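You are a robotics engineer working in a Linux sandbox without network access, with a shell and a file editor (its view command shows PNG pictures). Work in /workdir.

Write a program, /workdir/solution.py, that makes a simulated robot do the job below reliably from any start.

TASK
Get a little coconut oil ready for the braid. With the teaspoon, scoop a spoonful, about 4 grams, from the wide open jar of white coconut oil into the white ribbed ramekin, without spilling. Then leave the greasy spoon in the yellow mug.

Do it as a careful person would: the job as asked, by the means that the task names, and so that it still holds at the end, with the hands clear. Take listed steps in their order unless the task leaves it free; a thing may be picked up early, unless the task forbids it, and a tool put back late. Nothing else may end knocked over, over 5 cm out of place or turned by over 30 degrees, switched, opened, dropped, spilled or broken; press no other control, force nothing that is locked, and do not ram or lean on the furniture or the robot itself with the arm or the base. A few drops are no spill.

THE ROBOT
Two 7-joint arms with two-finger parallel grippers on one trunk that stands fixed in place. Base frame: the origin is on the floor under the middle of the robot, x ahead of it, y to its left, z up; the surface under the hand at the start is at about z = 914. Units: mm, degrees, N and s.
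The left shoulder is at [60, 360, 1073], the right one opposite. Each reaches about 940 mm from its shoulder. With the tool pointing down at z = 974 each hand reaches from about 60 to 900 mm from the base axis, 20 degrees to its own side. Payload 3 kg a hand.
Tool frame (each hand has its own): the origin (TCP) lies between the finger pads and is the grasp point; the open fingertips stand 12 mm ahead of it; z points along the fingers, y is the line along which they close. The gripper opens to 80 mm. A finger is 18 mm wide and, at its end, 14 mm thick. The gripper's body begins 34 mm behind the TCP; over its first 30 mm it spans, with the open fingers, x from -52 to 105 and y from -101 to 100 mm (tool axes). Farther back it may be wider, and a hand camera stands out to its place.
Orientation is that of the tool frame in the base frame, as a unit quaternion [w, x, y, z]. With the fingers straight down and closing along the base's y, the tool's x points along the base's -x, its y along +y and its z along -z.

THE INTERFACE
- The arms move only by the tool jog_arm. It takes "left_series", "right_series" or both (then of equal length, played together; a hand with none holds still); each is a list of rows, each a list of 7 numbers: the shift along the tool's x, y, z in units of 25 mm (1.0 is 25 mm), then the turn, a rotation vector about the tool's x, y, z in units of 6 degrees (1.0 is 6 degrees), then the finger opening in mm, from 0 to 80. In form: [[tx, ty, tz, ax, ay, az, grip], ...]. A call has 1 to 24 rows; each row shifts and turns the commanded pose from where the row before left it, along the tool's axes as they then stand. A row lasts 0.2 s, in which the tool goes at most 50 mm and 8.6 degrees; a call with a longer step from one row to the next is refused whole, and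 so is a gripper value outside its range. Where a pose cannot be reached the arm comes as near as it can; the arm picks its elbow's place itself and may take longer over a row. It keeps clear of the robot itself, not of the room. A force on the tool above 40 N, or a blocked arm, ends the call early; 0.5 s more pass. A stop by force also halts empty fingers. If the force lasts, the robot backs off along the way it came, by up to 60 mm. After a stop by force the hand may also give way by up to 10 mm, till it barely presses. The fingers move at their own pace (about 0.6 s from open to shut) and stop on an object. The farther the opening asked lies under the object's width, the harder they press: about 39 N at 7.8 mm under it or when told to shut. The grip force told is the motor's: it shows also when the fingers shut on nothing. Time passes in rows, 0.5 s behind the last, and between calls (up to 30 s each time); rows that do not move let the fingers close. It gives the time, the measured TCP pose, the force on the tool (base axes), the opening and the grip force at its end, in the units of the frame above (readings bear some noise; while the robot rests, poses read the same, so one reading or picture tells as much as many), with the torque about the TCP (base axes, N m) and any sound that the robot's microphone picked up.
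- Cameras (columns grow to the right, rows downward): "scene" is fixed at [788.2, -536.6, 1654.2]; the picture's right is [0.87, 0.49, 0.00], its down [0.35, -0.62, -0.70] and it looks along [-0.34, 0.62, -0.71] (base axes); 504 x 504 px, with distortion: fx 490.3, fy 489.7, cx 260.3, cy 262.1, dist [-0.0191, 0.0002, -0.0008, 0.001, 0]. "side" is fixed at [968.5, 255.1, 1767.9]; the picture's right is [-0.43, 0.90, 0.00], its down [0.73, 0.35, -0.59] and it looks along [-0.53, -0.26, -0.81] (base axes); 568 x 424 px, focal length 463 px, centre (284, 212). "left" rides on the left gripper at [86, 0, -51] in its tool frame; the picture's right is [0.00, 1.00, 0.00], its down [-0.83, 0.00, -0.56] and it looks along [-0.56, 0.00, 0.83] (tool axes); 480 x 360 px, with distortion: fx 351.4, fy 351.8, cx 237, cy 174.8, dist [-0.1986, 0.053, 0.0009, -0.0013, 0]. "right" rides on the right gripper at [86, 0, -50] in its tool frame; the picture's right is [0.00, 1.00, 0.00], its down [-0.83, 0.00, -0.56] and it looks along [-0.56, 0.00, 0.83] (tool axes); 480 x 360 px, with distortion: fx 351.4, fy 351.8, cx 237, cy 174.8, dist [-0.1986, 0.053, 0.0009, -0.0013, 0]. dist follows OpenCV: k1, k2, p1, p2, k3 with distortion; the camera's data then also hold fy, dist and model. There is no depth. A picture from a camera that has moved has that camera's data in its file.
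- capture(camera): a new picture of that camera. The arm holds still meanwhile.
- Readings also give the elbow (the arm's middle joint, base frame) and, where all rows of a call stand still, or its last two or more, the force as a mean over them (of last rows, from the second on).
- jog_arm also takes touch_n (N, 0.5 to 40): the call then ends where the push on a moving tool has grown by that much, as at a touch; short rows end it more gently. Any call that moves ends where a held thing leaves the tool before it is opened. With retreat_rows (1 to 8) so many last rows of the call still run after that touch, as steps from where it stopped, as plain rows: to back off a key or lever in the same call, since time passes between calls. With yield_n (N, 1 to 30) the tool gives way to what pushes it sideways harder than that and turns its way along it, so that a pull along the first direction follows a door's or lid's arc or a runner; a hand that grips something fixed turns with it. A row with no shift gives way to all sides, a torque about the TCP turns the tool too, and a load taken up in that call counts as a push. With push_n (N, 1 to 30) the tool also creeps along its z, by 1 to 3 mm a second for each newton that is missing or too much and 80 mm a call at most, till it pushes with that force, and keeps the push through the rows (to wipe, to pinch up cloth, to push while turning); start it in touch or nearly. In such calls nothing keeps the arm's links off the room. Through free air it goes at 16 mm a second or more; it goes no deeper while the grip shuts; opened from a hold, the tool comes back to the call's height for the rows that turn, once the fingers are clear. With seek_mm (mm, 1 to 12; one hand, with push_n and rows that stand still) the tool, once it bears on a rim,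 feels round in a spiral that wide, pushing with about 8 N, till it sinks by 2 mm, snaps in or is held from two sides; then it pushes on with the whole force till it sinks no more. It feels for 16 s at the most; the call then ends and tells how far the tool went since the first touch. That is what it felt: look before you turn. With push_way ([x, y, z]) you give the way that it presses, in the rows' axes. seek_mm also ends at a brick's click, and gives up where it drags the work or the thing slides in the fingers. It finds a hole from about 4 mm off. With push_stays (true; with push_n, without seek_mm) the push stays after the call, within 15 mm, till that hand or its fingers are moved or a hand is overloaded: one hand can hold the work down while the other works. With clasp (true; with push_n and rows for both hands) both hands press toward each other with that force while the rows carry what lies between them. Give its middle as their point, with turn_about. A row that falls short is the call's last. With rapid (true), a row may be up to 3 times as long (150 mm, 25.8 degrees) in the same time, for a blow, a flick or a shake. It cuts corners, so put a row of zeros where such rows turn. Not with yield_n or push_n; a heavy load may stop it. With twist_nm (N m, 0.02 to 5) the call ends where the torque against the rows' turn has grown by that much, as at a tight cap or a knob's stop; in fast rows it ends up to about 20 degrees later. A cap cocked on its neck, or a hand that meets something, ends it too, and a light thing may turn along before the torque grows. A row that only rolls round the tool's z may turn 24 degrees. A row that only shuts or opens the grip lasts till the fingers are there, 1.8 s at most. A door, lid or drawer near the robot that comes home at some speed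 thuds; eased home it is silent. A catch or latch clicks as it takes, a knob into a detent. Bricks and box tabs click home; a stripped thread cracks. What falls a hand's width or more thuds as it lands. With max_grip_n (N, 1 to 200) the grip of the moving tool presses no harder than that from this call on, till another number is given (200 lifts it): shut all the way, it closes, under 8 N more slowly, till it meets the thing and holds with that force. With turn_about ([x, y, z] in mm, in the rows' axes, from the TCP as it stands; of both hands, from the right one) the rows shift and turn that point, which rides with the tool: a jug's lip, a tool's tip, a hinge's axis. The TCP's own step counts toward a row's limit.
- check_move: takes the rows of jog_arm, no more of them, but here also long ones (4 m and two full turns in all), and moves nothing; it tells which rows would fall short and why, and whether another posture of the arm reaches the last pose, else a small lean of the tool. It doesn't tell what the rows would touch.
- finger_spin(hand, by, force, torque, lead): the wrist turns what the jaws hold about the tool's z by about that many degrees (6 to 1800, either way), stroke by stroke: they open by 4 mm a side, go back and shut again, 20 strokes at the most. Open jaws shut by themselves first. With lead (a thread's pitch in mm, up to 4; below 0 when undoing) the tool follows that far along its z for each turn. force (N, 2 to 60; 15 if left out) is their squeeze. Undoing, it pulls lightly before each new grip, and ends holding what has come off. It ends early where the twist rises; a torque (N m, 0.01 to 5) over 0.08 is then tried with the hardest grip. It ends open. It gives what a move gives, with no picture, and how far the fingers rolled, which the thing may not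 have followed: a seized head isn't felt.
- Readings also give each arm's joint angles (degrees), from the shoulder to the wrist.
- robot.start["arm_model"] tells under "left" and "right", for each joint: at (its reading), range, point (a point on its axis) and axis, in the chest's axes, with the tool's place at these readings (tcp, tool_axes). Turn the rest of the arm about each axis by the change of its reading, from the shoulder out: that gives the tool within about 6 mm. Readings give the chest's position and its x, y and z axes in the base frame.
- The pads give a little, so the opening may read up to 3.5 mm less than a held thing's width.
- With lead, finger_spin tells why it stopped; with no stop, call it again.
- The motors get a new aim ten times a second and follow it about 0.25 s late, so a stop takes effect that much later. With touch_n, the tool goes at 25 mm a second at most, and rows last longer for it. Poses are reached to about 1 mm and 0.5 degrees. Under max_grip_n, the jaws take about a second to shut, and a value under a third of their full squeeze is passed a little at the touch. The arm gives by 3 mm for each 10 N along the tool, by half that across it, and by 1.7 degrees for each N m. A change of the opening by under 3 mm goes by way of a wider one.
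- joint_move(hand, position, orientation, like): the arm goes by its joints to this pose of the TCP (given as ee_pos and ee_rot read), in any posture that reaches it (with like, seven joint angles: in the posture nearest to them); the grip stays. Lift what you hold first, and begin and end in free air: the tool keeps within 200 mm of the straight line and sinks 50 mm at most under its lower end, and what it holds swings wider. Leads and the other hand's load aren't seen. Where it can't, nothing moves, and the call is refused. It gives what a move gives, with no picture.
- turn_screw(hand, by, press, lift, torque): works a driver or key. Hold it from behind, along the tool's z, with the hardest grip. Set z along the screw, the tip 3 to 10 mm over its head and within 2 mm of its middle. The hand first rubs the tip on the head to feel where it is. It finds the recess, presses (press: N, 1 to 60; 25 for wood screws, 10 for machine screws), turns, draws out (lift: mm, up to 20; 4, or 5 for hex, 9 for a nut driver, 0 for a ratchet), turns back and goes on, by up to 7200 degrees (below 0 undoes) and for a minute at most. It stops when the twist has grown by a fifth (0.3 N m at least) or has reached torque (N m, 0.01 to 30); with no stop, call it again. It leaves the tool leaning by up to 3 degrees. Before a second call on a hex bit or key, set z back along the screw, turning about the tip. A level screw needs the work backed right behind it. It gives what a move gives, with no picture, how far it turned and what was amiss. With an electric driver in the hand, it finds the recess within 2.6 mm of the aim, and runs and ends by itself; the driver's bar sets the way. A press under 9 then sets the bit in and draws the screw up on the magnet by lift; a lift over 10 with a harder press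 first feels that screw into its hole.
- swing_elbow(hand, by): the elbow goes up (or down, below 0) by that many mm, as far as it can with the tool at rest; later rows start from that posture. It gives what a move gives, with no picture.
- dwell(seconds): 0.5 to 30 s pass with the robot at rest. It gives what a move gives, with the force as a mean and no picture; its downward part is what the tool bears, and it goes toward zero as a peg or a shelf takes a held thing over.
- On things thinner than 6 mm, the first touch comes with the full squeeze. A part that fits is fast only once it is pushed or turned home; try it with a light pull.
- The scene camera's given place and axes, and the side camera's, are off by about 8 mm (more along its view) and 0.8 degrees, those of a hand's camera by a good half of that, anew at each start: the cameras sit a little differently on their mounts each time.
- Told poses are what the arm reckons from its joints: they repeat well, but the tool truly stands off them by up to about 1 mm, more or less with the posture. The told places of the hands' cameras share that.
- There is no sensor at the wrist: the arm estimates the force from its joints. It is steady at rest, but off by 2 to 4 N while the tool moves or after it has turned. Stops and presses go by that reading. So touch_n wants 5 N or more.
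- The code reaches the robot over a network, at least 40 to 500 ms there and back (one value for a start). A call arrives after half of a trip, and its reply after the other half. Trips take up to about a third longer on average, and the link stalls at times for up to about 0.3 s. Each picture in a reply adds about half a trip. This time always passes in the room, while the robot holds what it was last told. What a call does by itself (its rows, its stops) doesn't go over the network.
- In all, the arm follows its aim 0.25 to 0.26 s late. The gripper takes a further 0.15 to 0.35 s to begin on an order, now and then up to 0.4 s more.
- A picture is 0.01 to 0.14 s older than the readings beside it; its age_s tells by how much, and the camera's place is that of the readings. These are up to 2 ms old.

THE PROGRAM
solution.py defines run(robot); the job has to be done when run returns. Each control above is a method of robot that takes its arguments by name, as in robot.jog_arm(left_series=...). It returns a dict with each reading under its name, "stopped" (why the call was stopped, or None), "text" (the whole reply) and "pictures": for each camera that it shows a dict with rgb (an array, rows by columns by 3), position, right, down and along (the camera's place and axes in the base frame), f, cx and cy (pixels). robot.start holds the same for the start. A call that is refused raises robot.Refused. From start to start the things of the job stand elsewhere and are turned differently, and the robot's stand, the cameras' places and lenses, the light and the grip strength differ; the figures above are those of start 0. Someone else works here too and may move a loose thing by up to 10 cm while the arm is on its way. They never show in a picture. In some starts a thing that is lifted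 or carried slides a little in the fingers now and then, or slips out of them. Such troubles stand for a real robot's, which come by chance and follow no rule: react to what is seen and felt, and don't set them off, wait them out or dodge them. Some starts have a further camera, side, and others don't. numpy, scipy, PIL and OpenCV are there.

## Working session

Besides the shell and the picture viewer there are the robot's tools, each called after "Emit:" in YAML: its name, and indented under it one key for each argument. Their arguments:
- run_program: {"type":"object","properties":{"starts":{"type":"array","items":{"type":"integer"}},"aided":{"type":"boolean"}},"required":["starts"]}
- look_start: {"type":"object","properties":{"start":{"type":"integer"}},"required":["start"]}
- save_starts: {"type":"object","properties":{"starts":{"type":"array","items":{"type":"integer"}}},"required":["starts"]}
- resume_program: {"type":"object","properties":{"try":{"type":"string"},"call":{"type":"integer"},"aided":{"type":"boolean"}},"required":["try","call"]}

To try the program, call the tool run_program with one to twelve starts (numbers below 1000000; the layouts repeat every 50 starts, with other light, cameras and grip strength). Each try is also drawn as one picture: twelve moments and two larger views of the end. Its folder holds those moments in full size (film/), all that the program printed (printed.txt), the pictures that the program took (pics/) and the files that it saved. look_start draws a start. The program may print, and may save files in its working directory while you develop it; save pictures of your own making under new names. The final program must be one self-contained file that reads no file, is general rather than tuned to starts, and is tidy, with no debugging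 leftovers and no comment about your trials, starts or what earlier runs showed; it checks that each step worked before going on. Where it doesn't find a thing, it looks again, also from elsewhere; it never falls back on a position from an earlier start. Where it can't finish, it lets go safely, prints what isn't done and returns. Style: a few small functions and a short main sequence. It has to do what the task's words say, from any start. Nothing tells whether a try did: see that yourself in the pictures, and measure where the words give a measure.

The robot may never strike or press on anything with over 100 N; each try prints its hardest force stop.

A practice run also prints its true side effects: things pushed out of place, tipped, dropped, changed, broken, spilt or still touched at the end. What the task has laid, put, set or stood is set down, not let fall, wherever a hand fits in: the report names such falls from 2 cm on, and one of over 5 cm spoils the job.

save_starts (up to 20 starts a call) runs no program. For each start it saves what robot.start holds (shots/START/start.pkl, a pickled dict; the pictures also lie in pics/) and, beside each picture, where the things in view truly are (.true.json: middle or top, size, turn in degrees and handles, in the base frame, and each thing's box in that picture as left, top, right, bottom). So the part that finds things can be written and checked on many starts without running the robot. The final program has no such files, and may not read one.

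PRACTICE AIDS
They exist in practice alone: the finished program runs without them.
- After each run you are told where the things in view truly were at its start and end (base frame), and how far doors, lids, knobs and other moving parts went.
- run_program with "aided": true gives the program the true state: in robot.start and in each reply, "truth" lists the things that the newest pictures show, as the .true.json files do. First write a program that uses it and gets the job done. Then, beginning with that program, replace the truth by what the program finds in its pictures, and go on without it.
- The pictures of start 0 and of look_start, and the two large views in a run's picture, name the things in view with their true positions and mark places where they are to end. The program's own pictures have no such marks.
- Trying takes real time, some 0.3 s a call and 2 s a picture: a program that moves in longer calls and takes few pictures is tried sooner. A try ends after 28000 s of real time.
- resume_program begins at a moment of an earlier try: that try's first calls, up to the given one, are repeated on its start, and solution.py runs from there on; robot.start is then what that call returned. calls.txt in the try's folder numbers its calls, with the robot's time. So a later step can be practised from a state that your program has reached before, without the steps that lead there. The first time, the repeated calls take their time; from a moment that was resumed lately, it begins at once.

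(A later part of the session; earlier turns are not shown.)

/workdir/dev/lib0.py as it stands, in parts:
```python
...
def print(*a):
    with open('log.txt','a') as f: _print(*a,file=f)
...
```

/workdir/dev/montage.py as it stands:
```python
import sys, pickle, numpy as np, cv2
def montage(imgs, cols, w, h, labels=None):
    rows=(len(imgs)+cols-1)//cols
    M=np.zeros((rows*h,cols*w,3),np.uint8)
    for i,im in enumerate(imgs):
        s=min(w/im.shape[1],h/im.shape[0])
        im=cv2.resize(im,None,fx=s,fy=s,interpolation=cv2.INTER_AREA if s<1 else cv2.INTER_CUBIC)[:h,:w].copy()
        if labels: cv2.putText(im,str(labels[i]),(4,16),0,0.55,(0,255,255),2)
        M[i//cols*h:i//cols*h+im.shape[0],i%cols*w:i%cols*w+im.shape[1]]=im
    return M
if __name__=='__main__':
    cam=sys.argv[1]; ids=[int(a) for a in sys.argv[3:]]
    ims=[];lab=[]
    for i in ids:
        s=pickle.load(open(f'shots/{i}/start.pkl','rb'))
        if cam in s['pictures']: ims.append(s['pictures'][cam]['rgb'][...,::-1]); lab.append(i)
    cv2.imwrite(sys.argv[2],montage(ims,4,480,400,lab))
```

View /workdir/tmp/z.png

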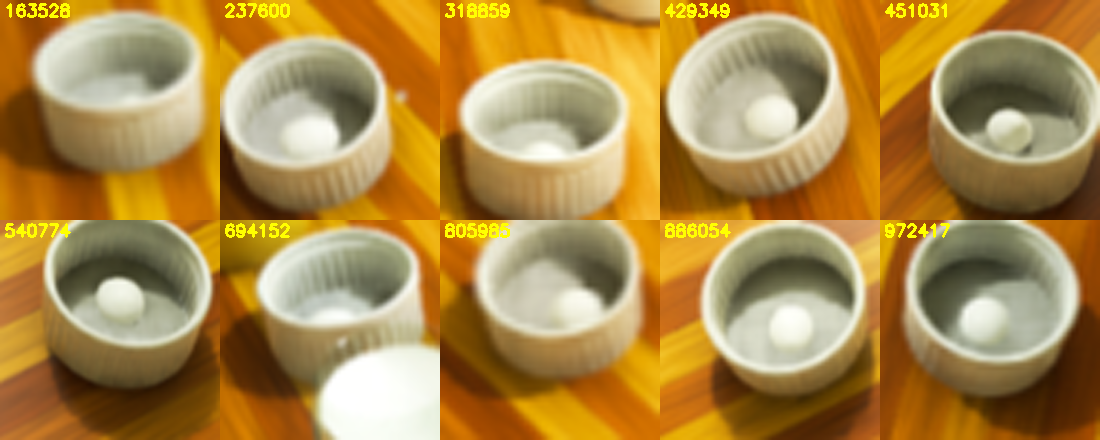

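View /workdir/tmp/e.png

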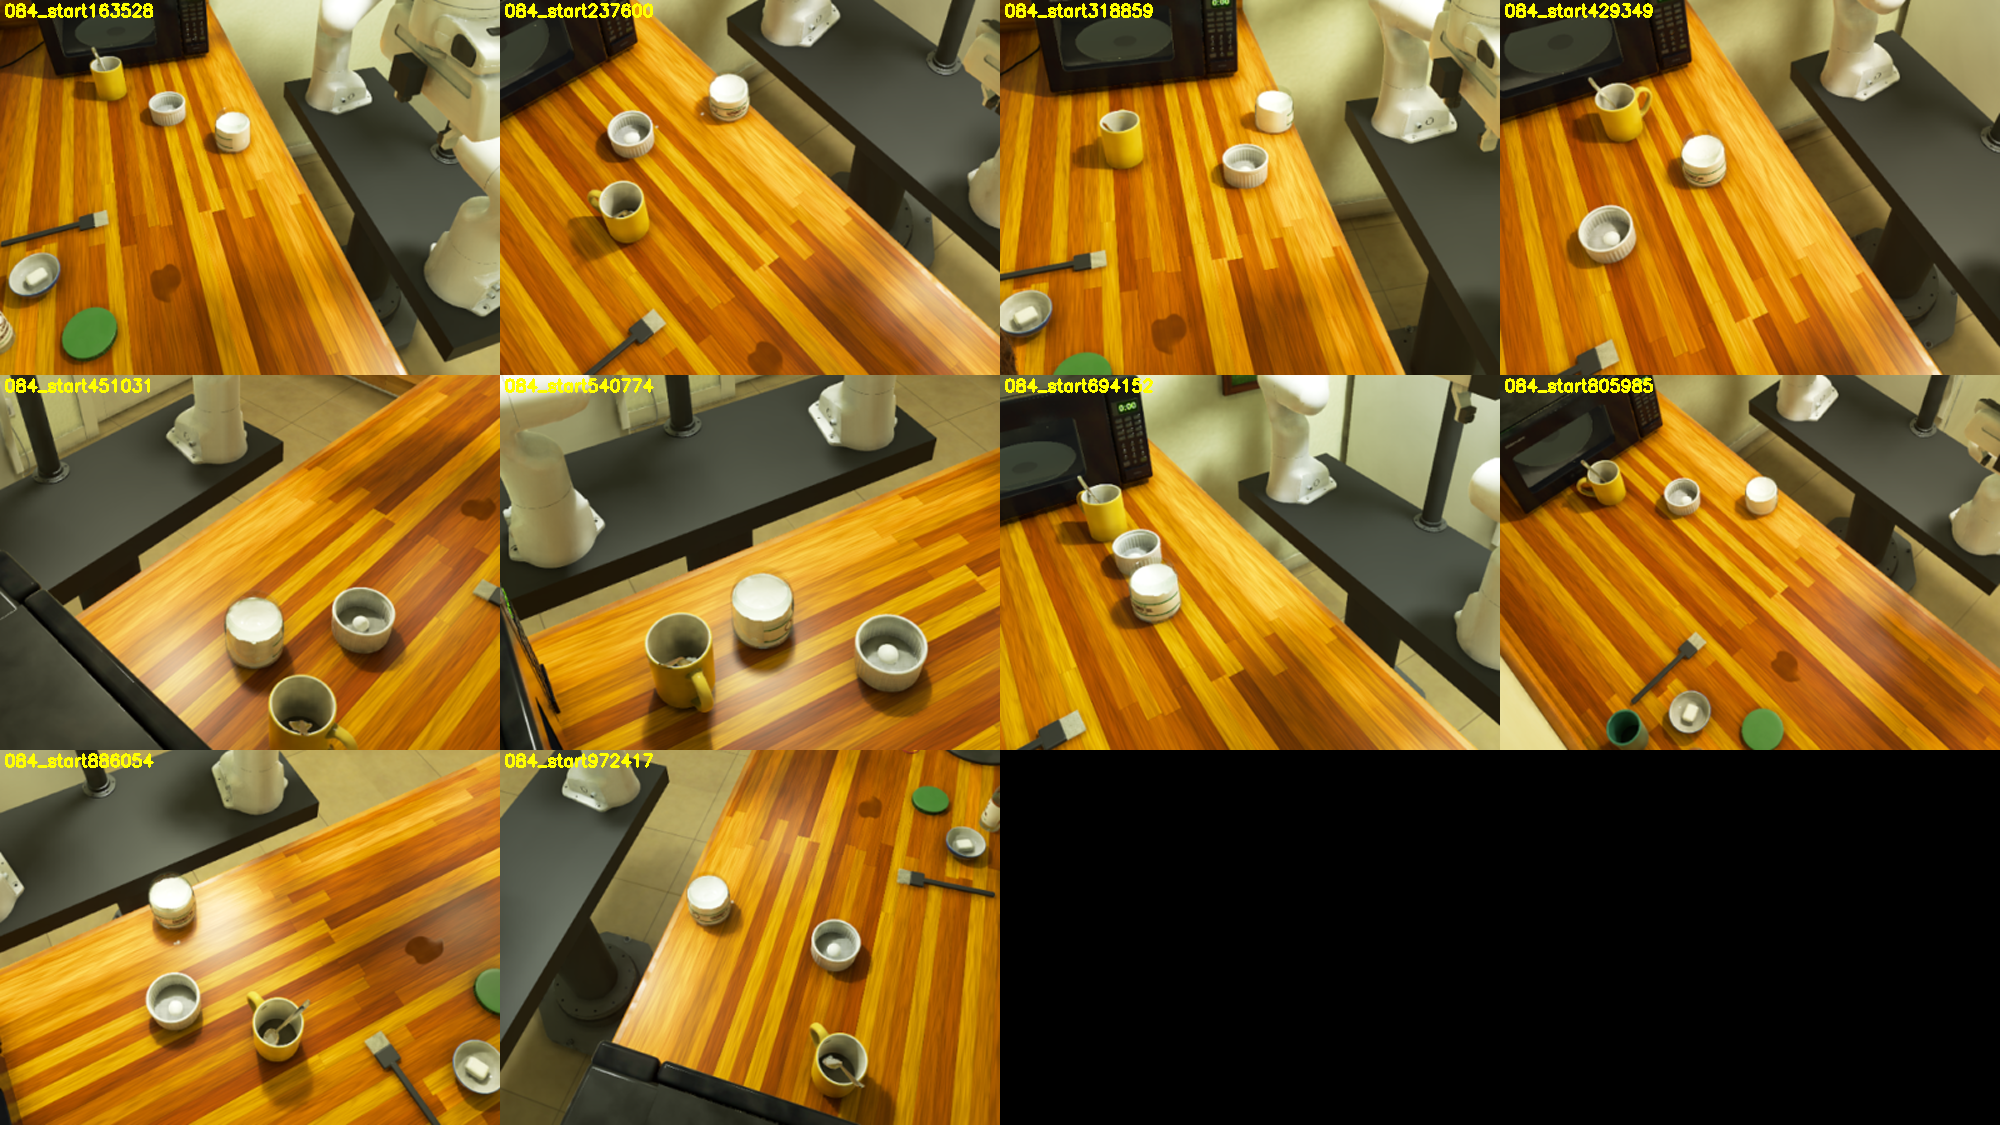

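View /workdir/tmp/m.png

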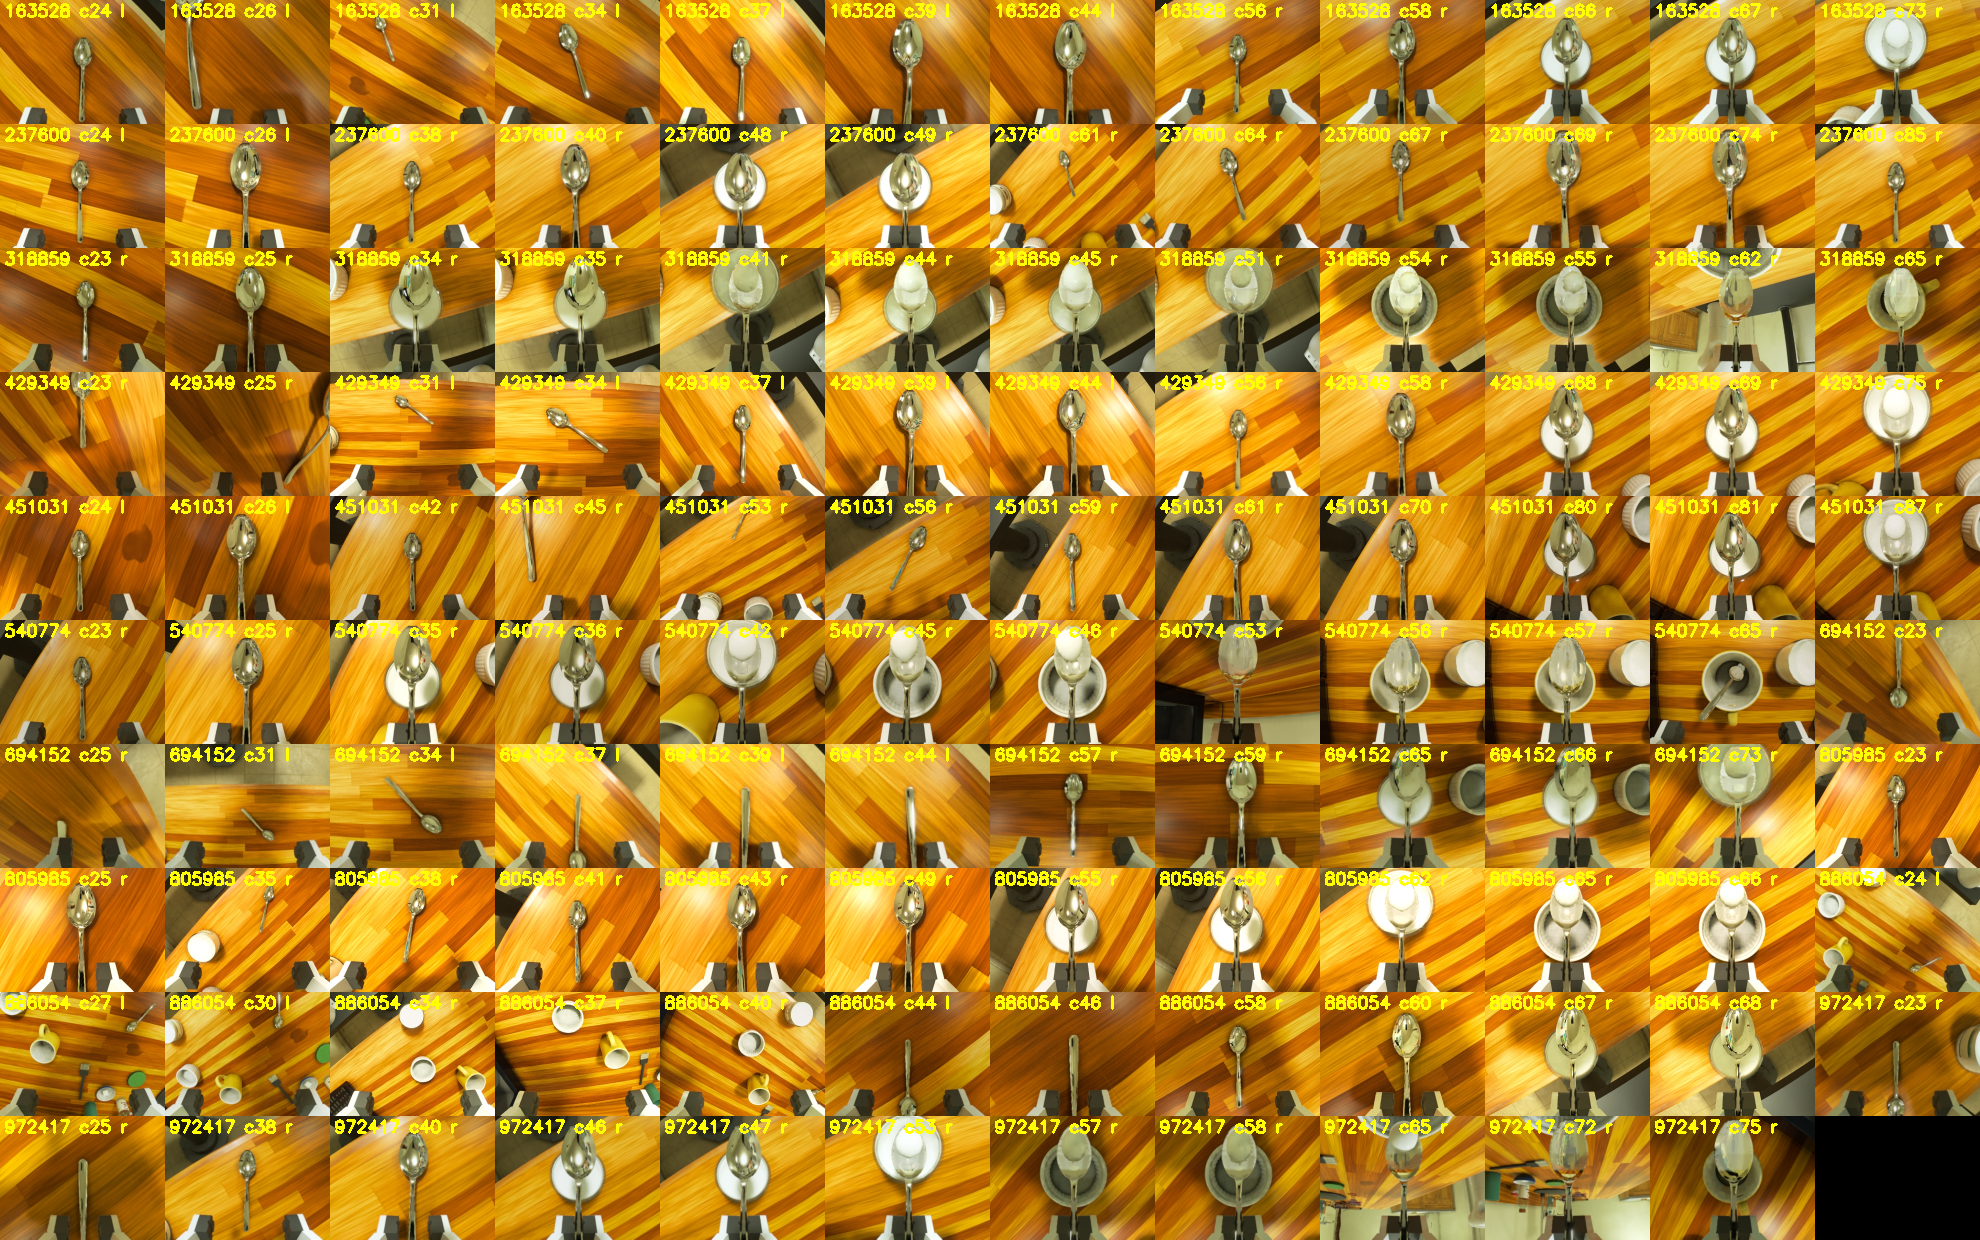

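```bash
cd /workdir; ls runs/084_start163528/film; python - <<'EOF'
import sys,glob,cv2,os
sys.path.insert(0,'dev')
from montage import montage
d='runs/084_start163528'
F=[f for f in sorted(glob.glob(d+'/pics/*.png')) if not os.path.basename(f).startswith('000')][-6:]
F+=sorted(glob.glob(d+'/film/*.png'))[-3:]
cv2.imwrite('tmp/m.png',montage([cv2.imread(f) for f in F],3,440,330,[os.path.basename(f) for f in F]))
print(cv2.imread(d+'/film.png').shape)
EOF
```

```text
00_0s.png
01_16s.png
02_57s.png
03_78s.png
04_90s.png
05_101s.png
06_118s.png
07_133s.png
08_150s.png
09_180s.png
10_204s.png
11_220s.png
(1000, 1280, 3)
```

View /workdir/tmp/m.png

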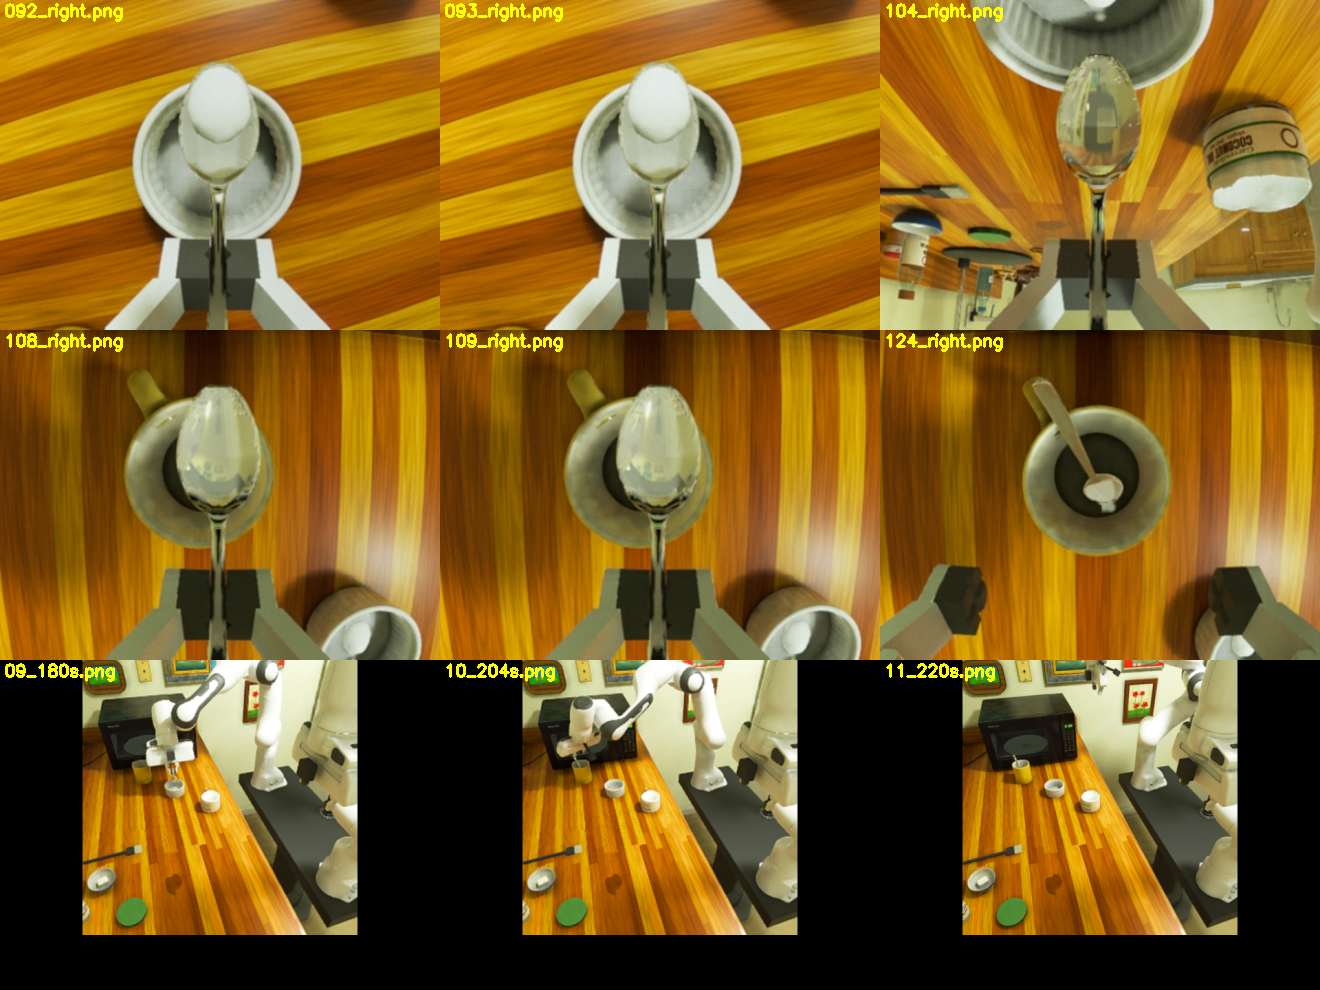

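View /workdir/runs/084_start163528/film.png

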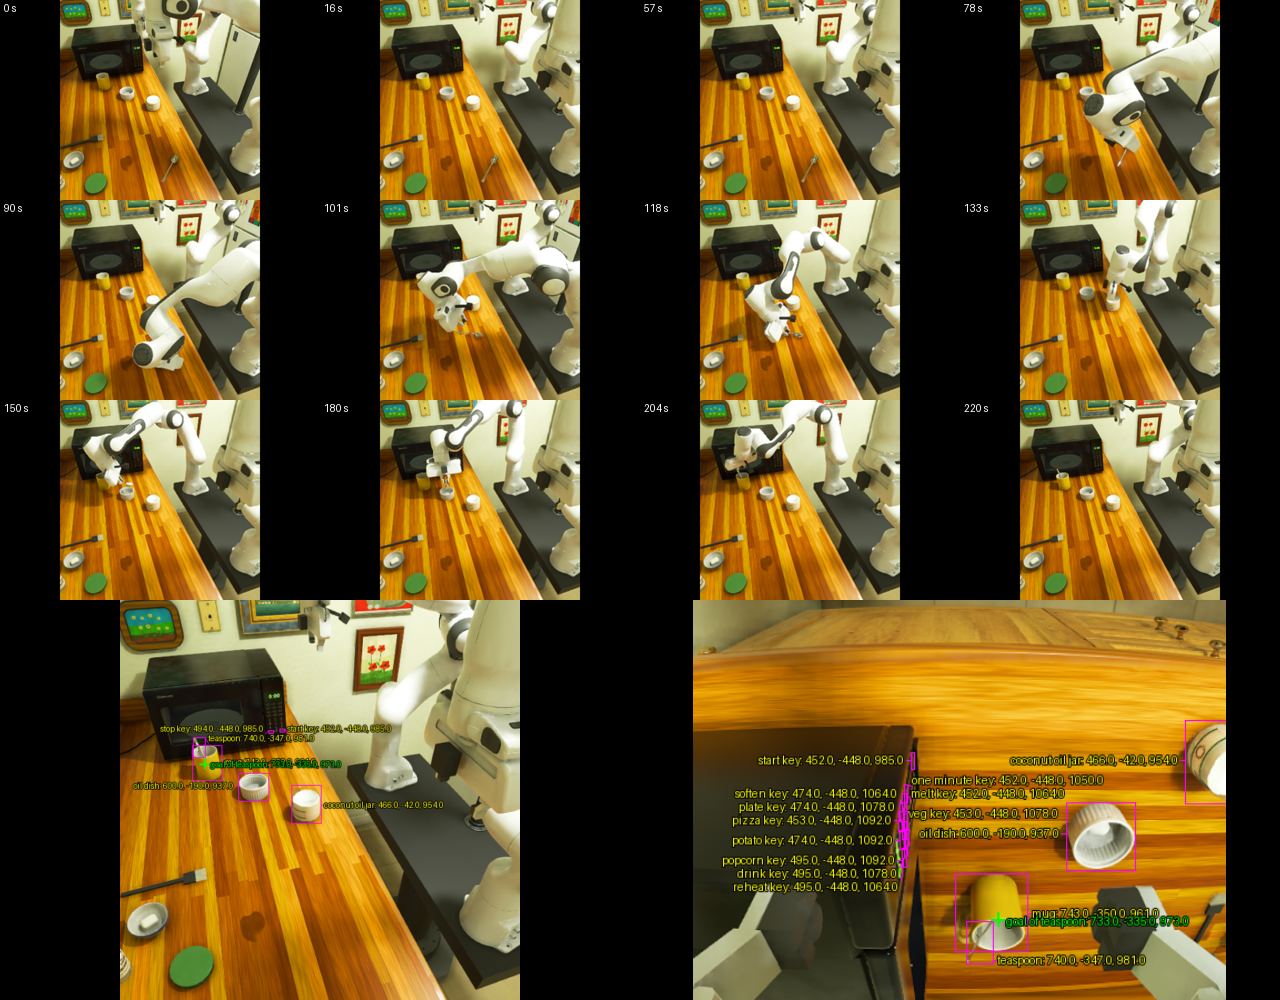

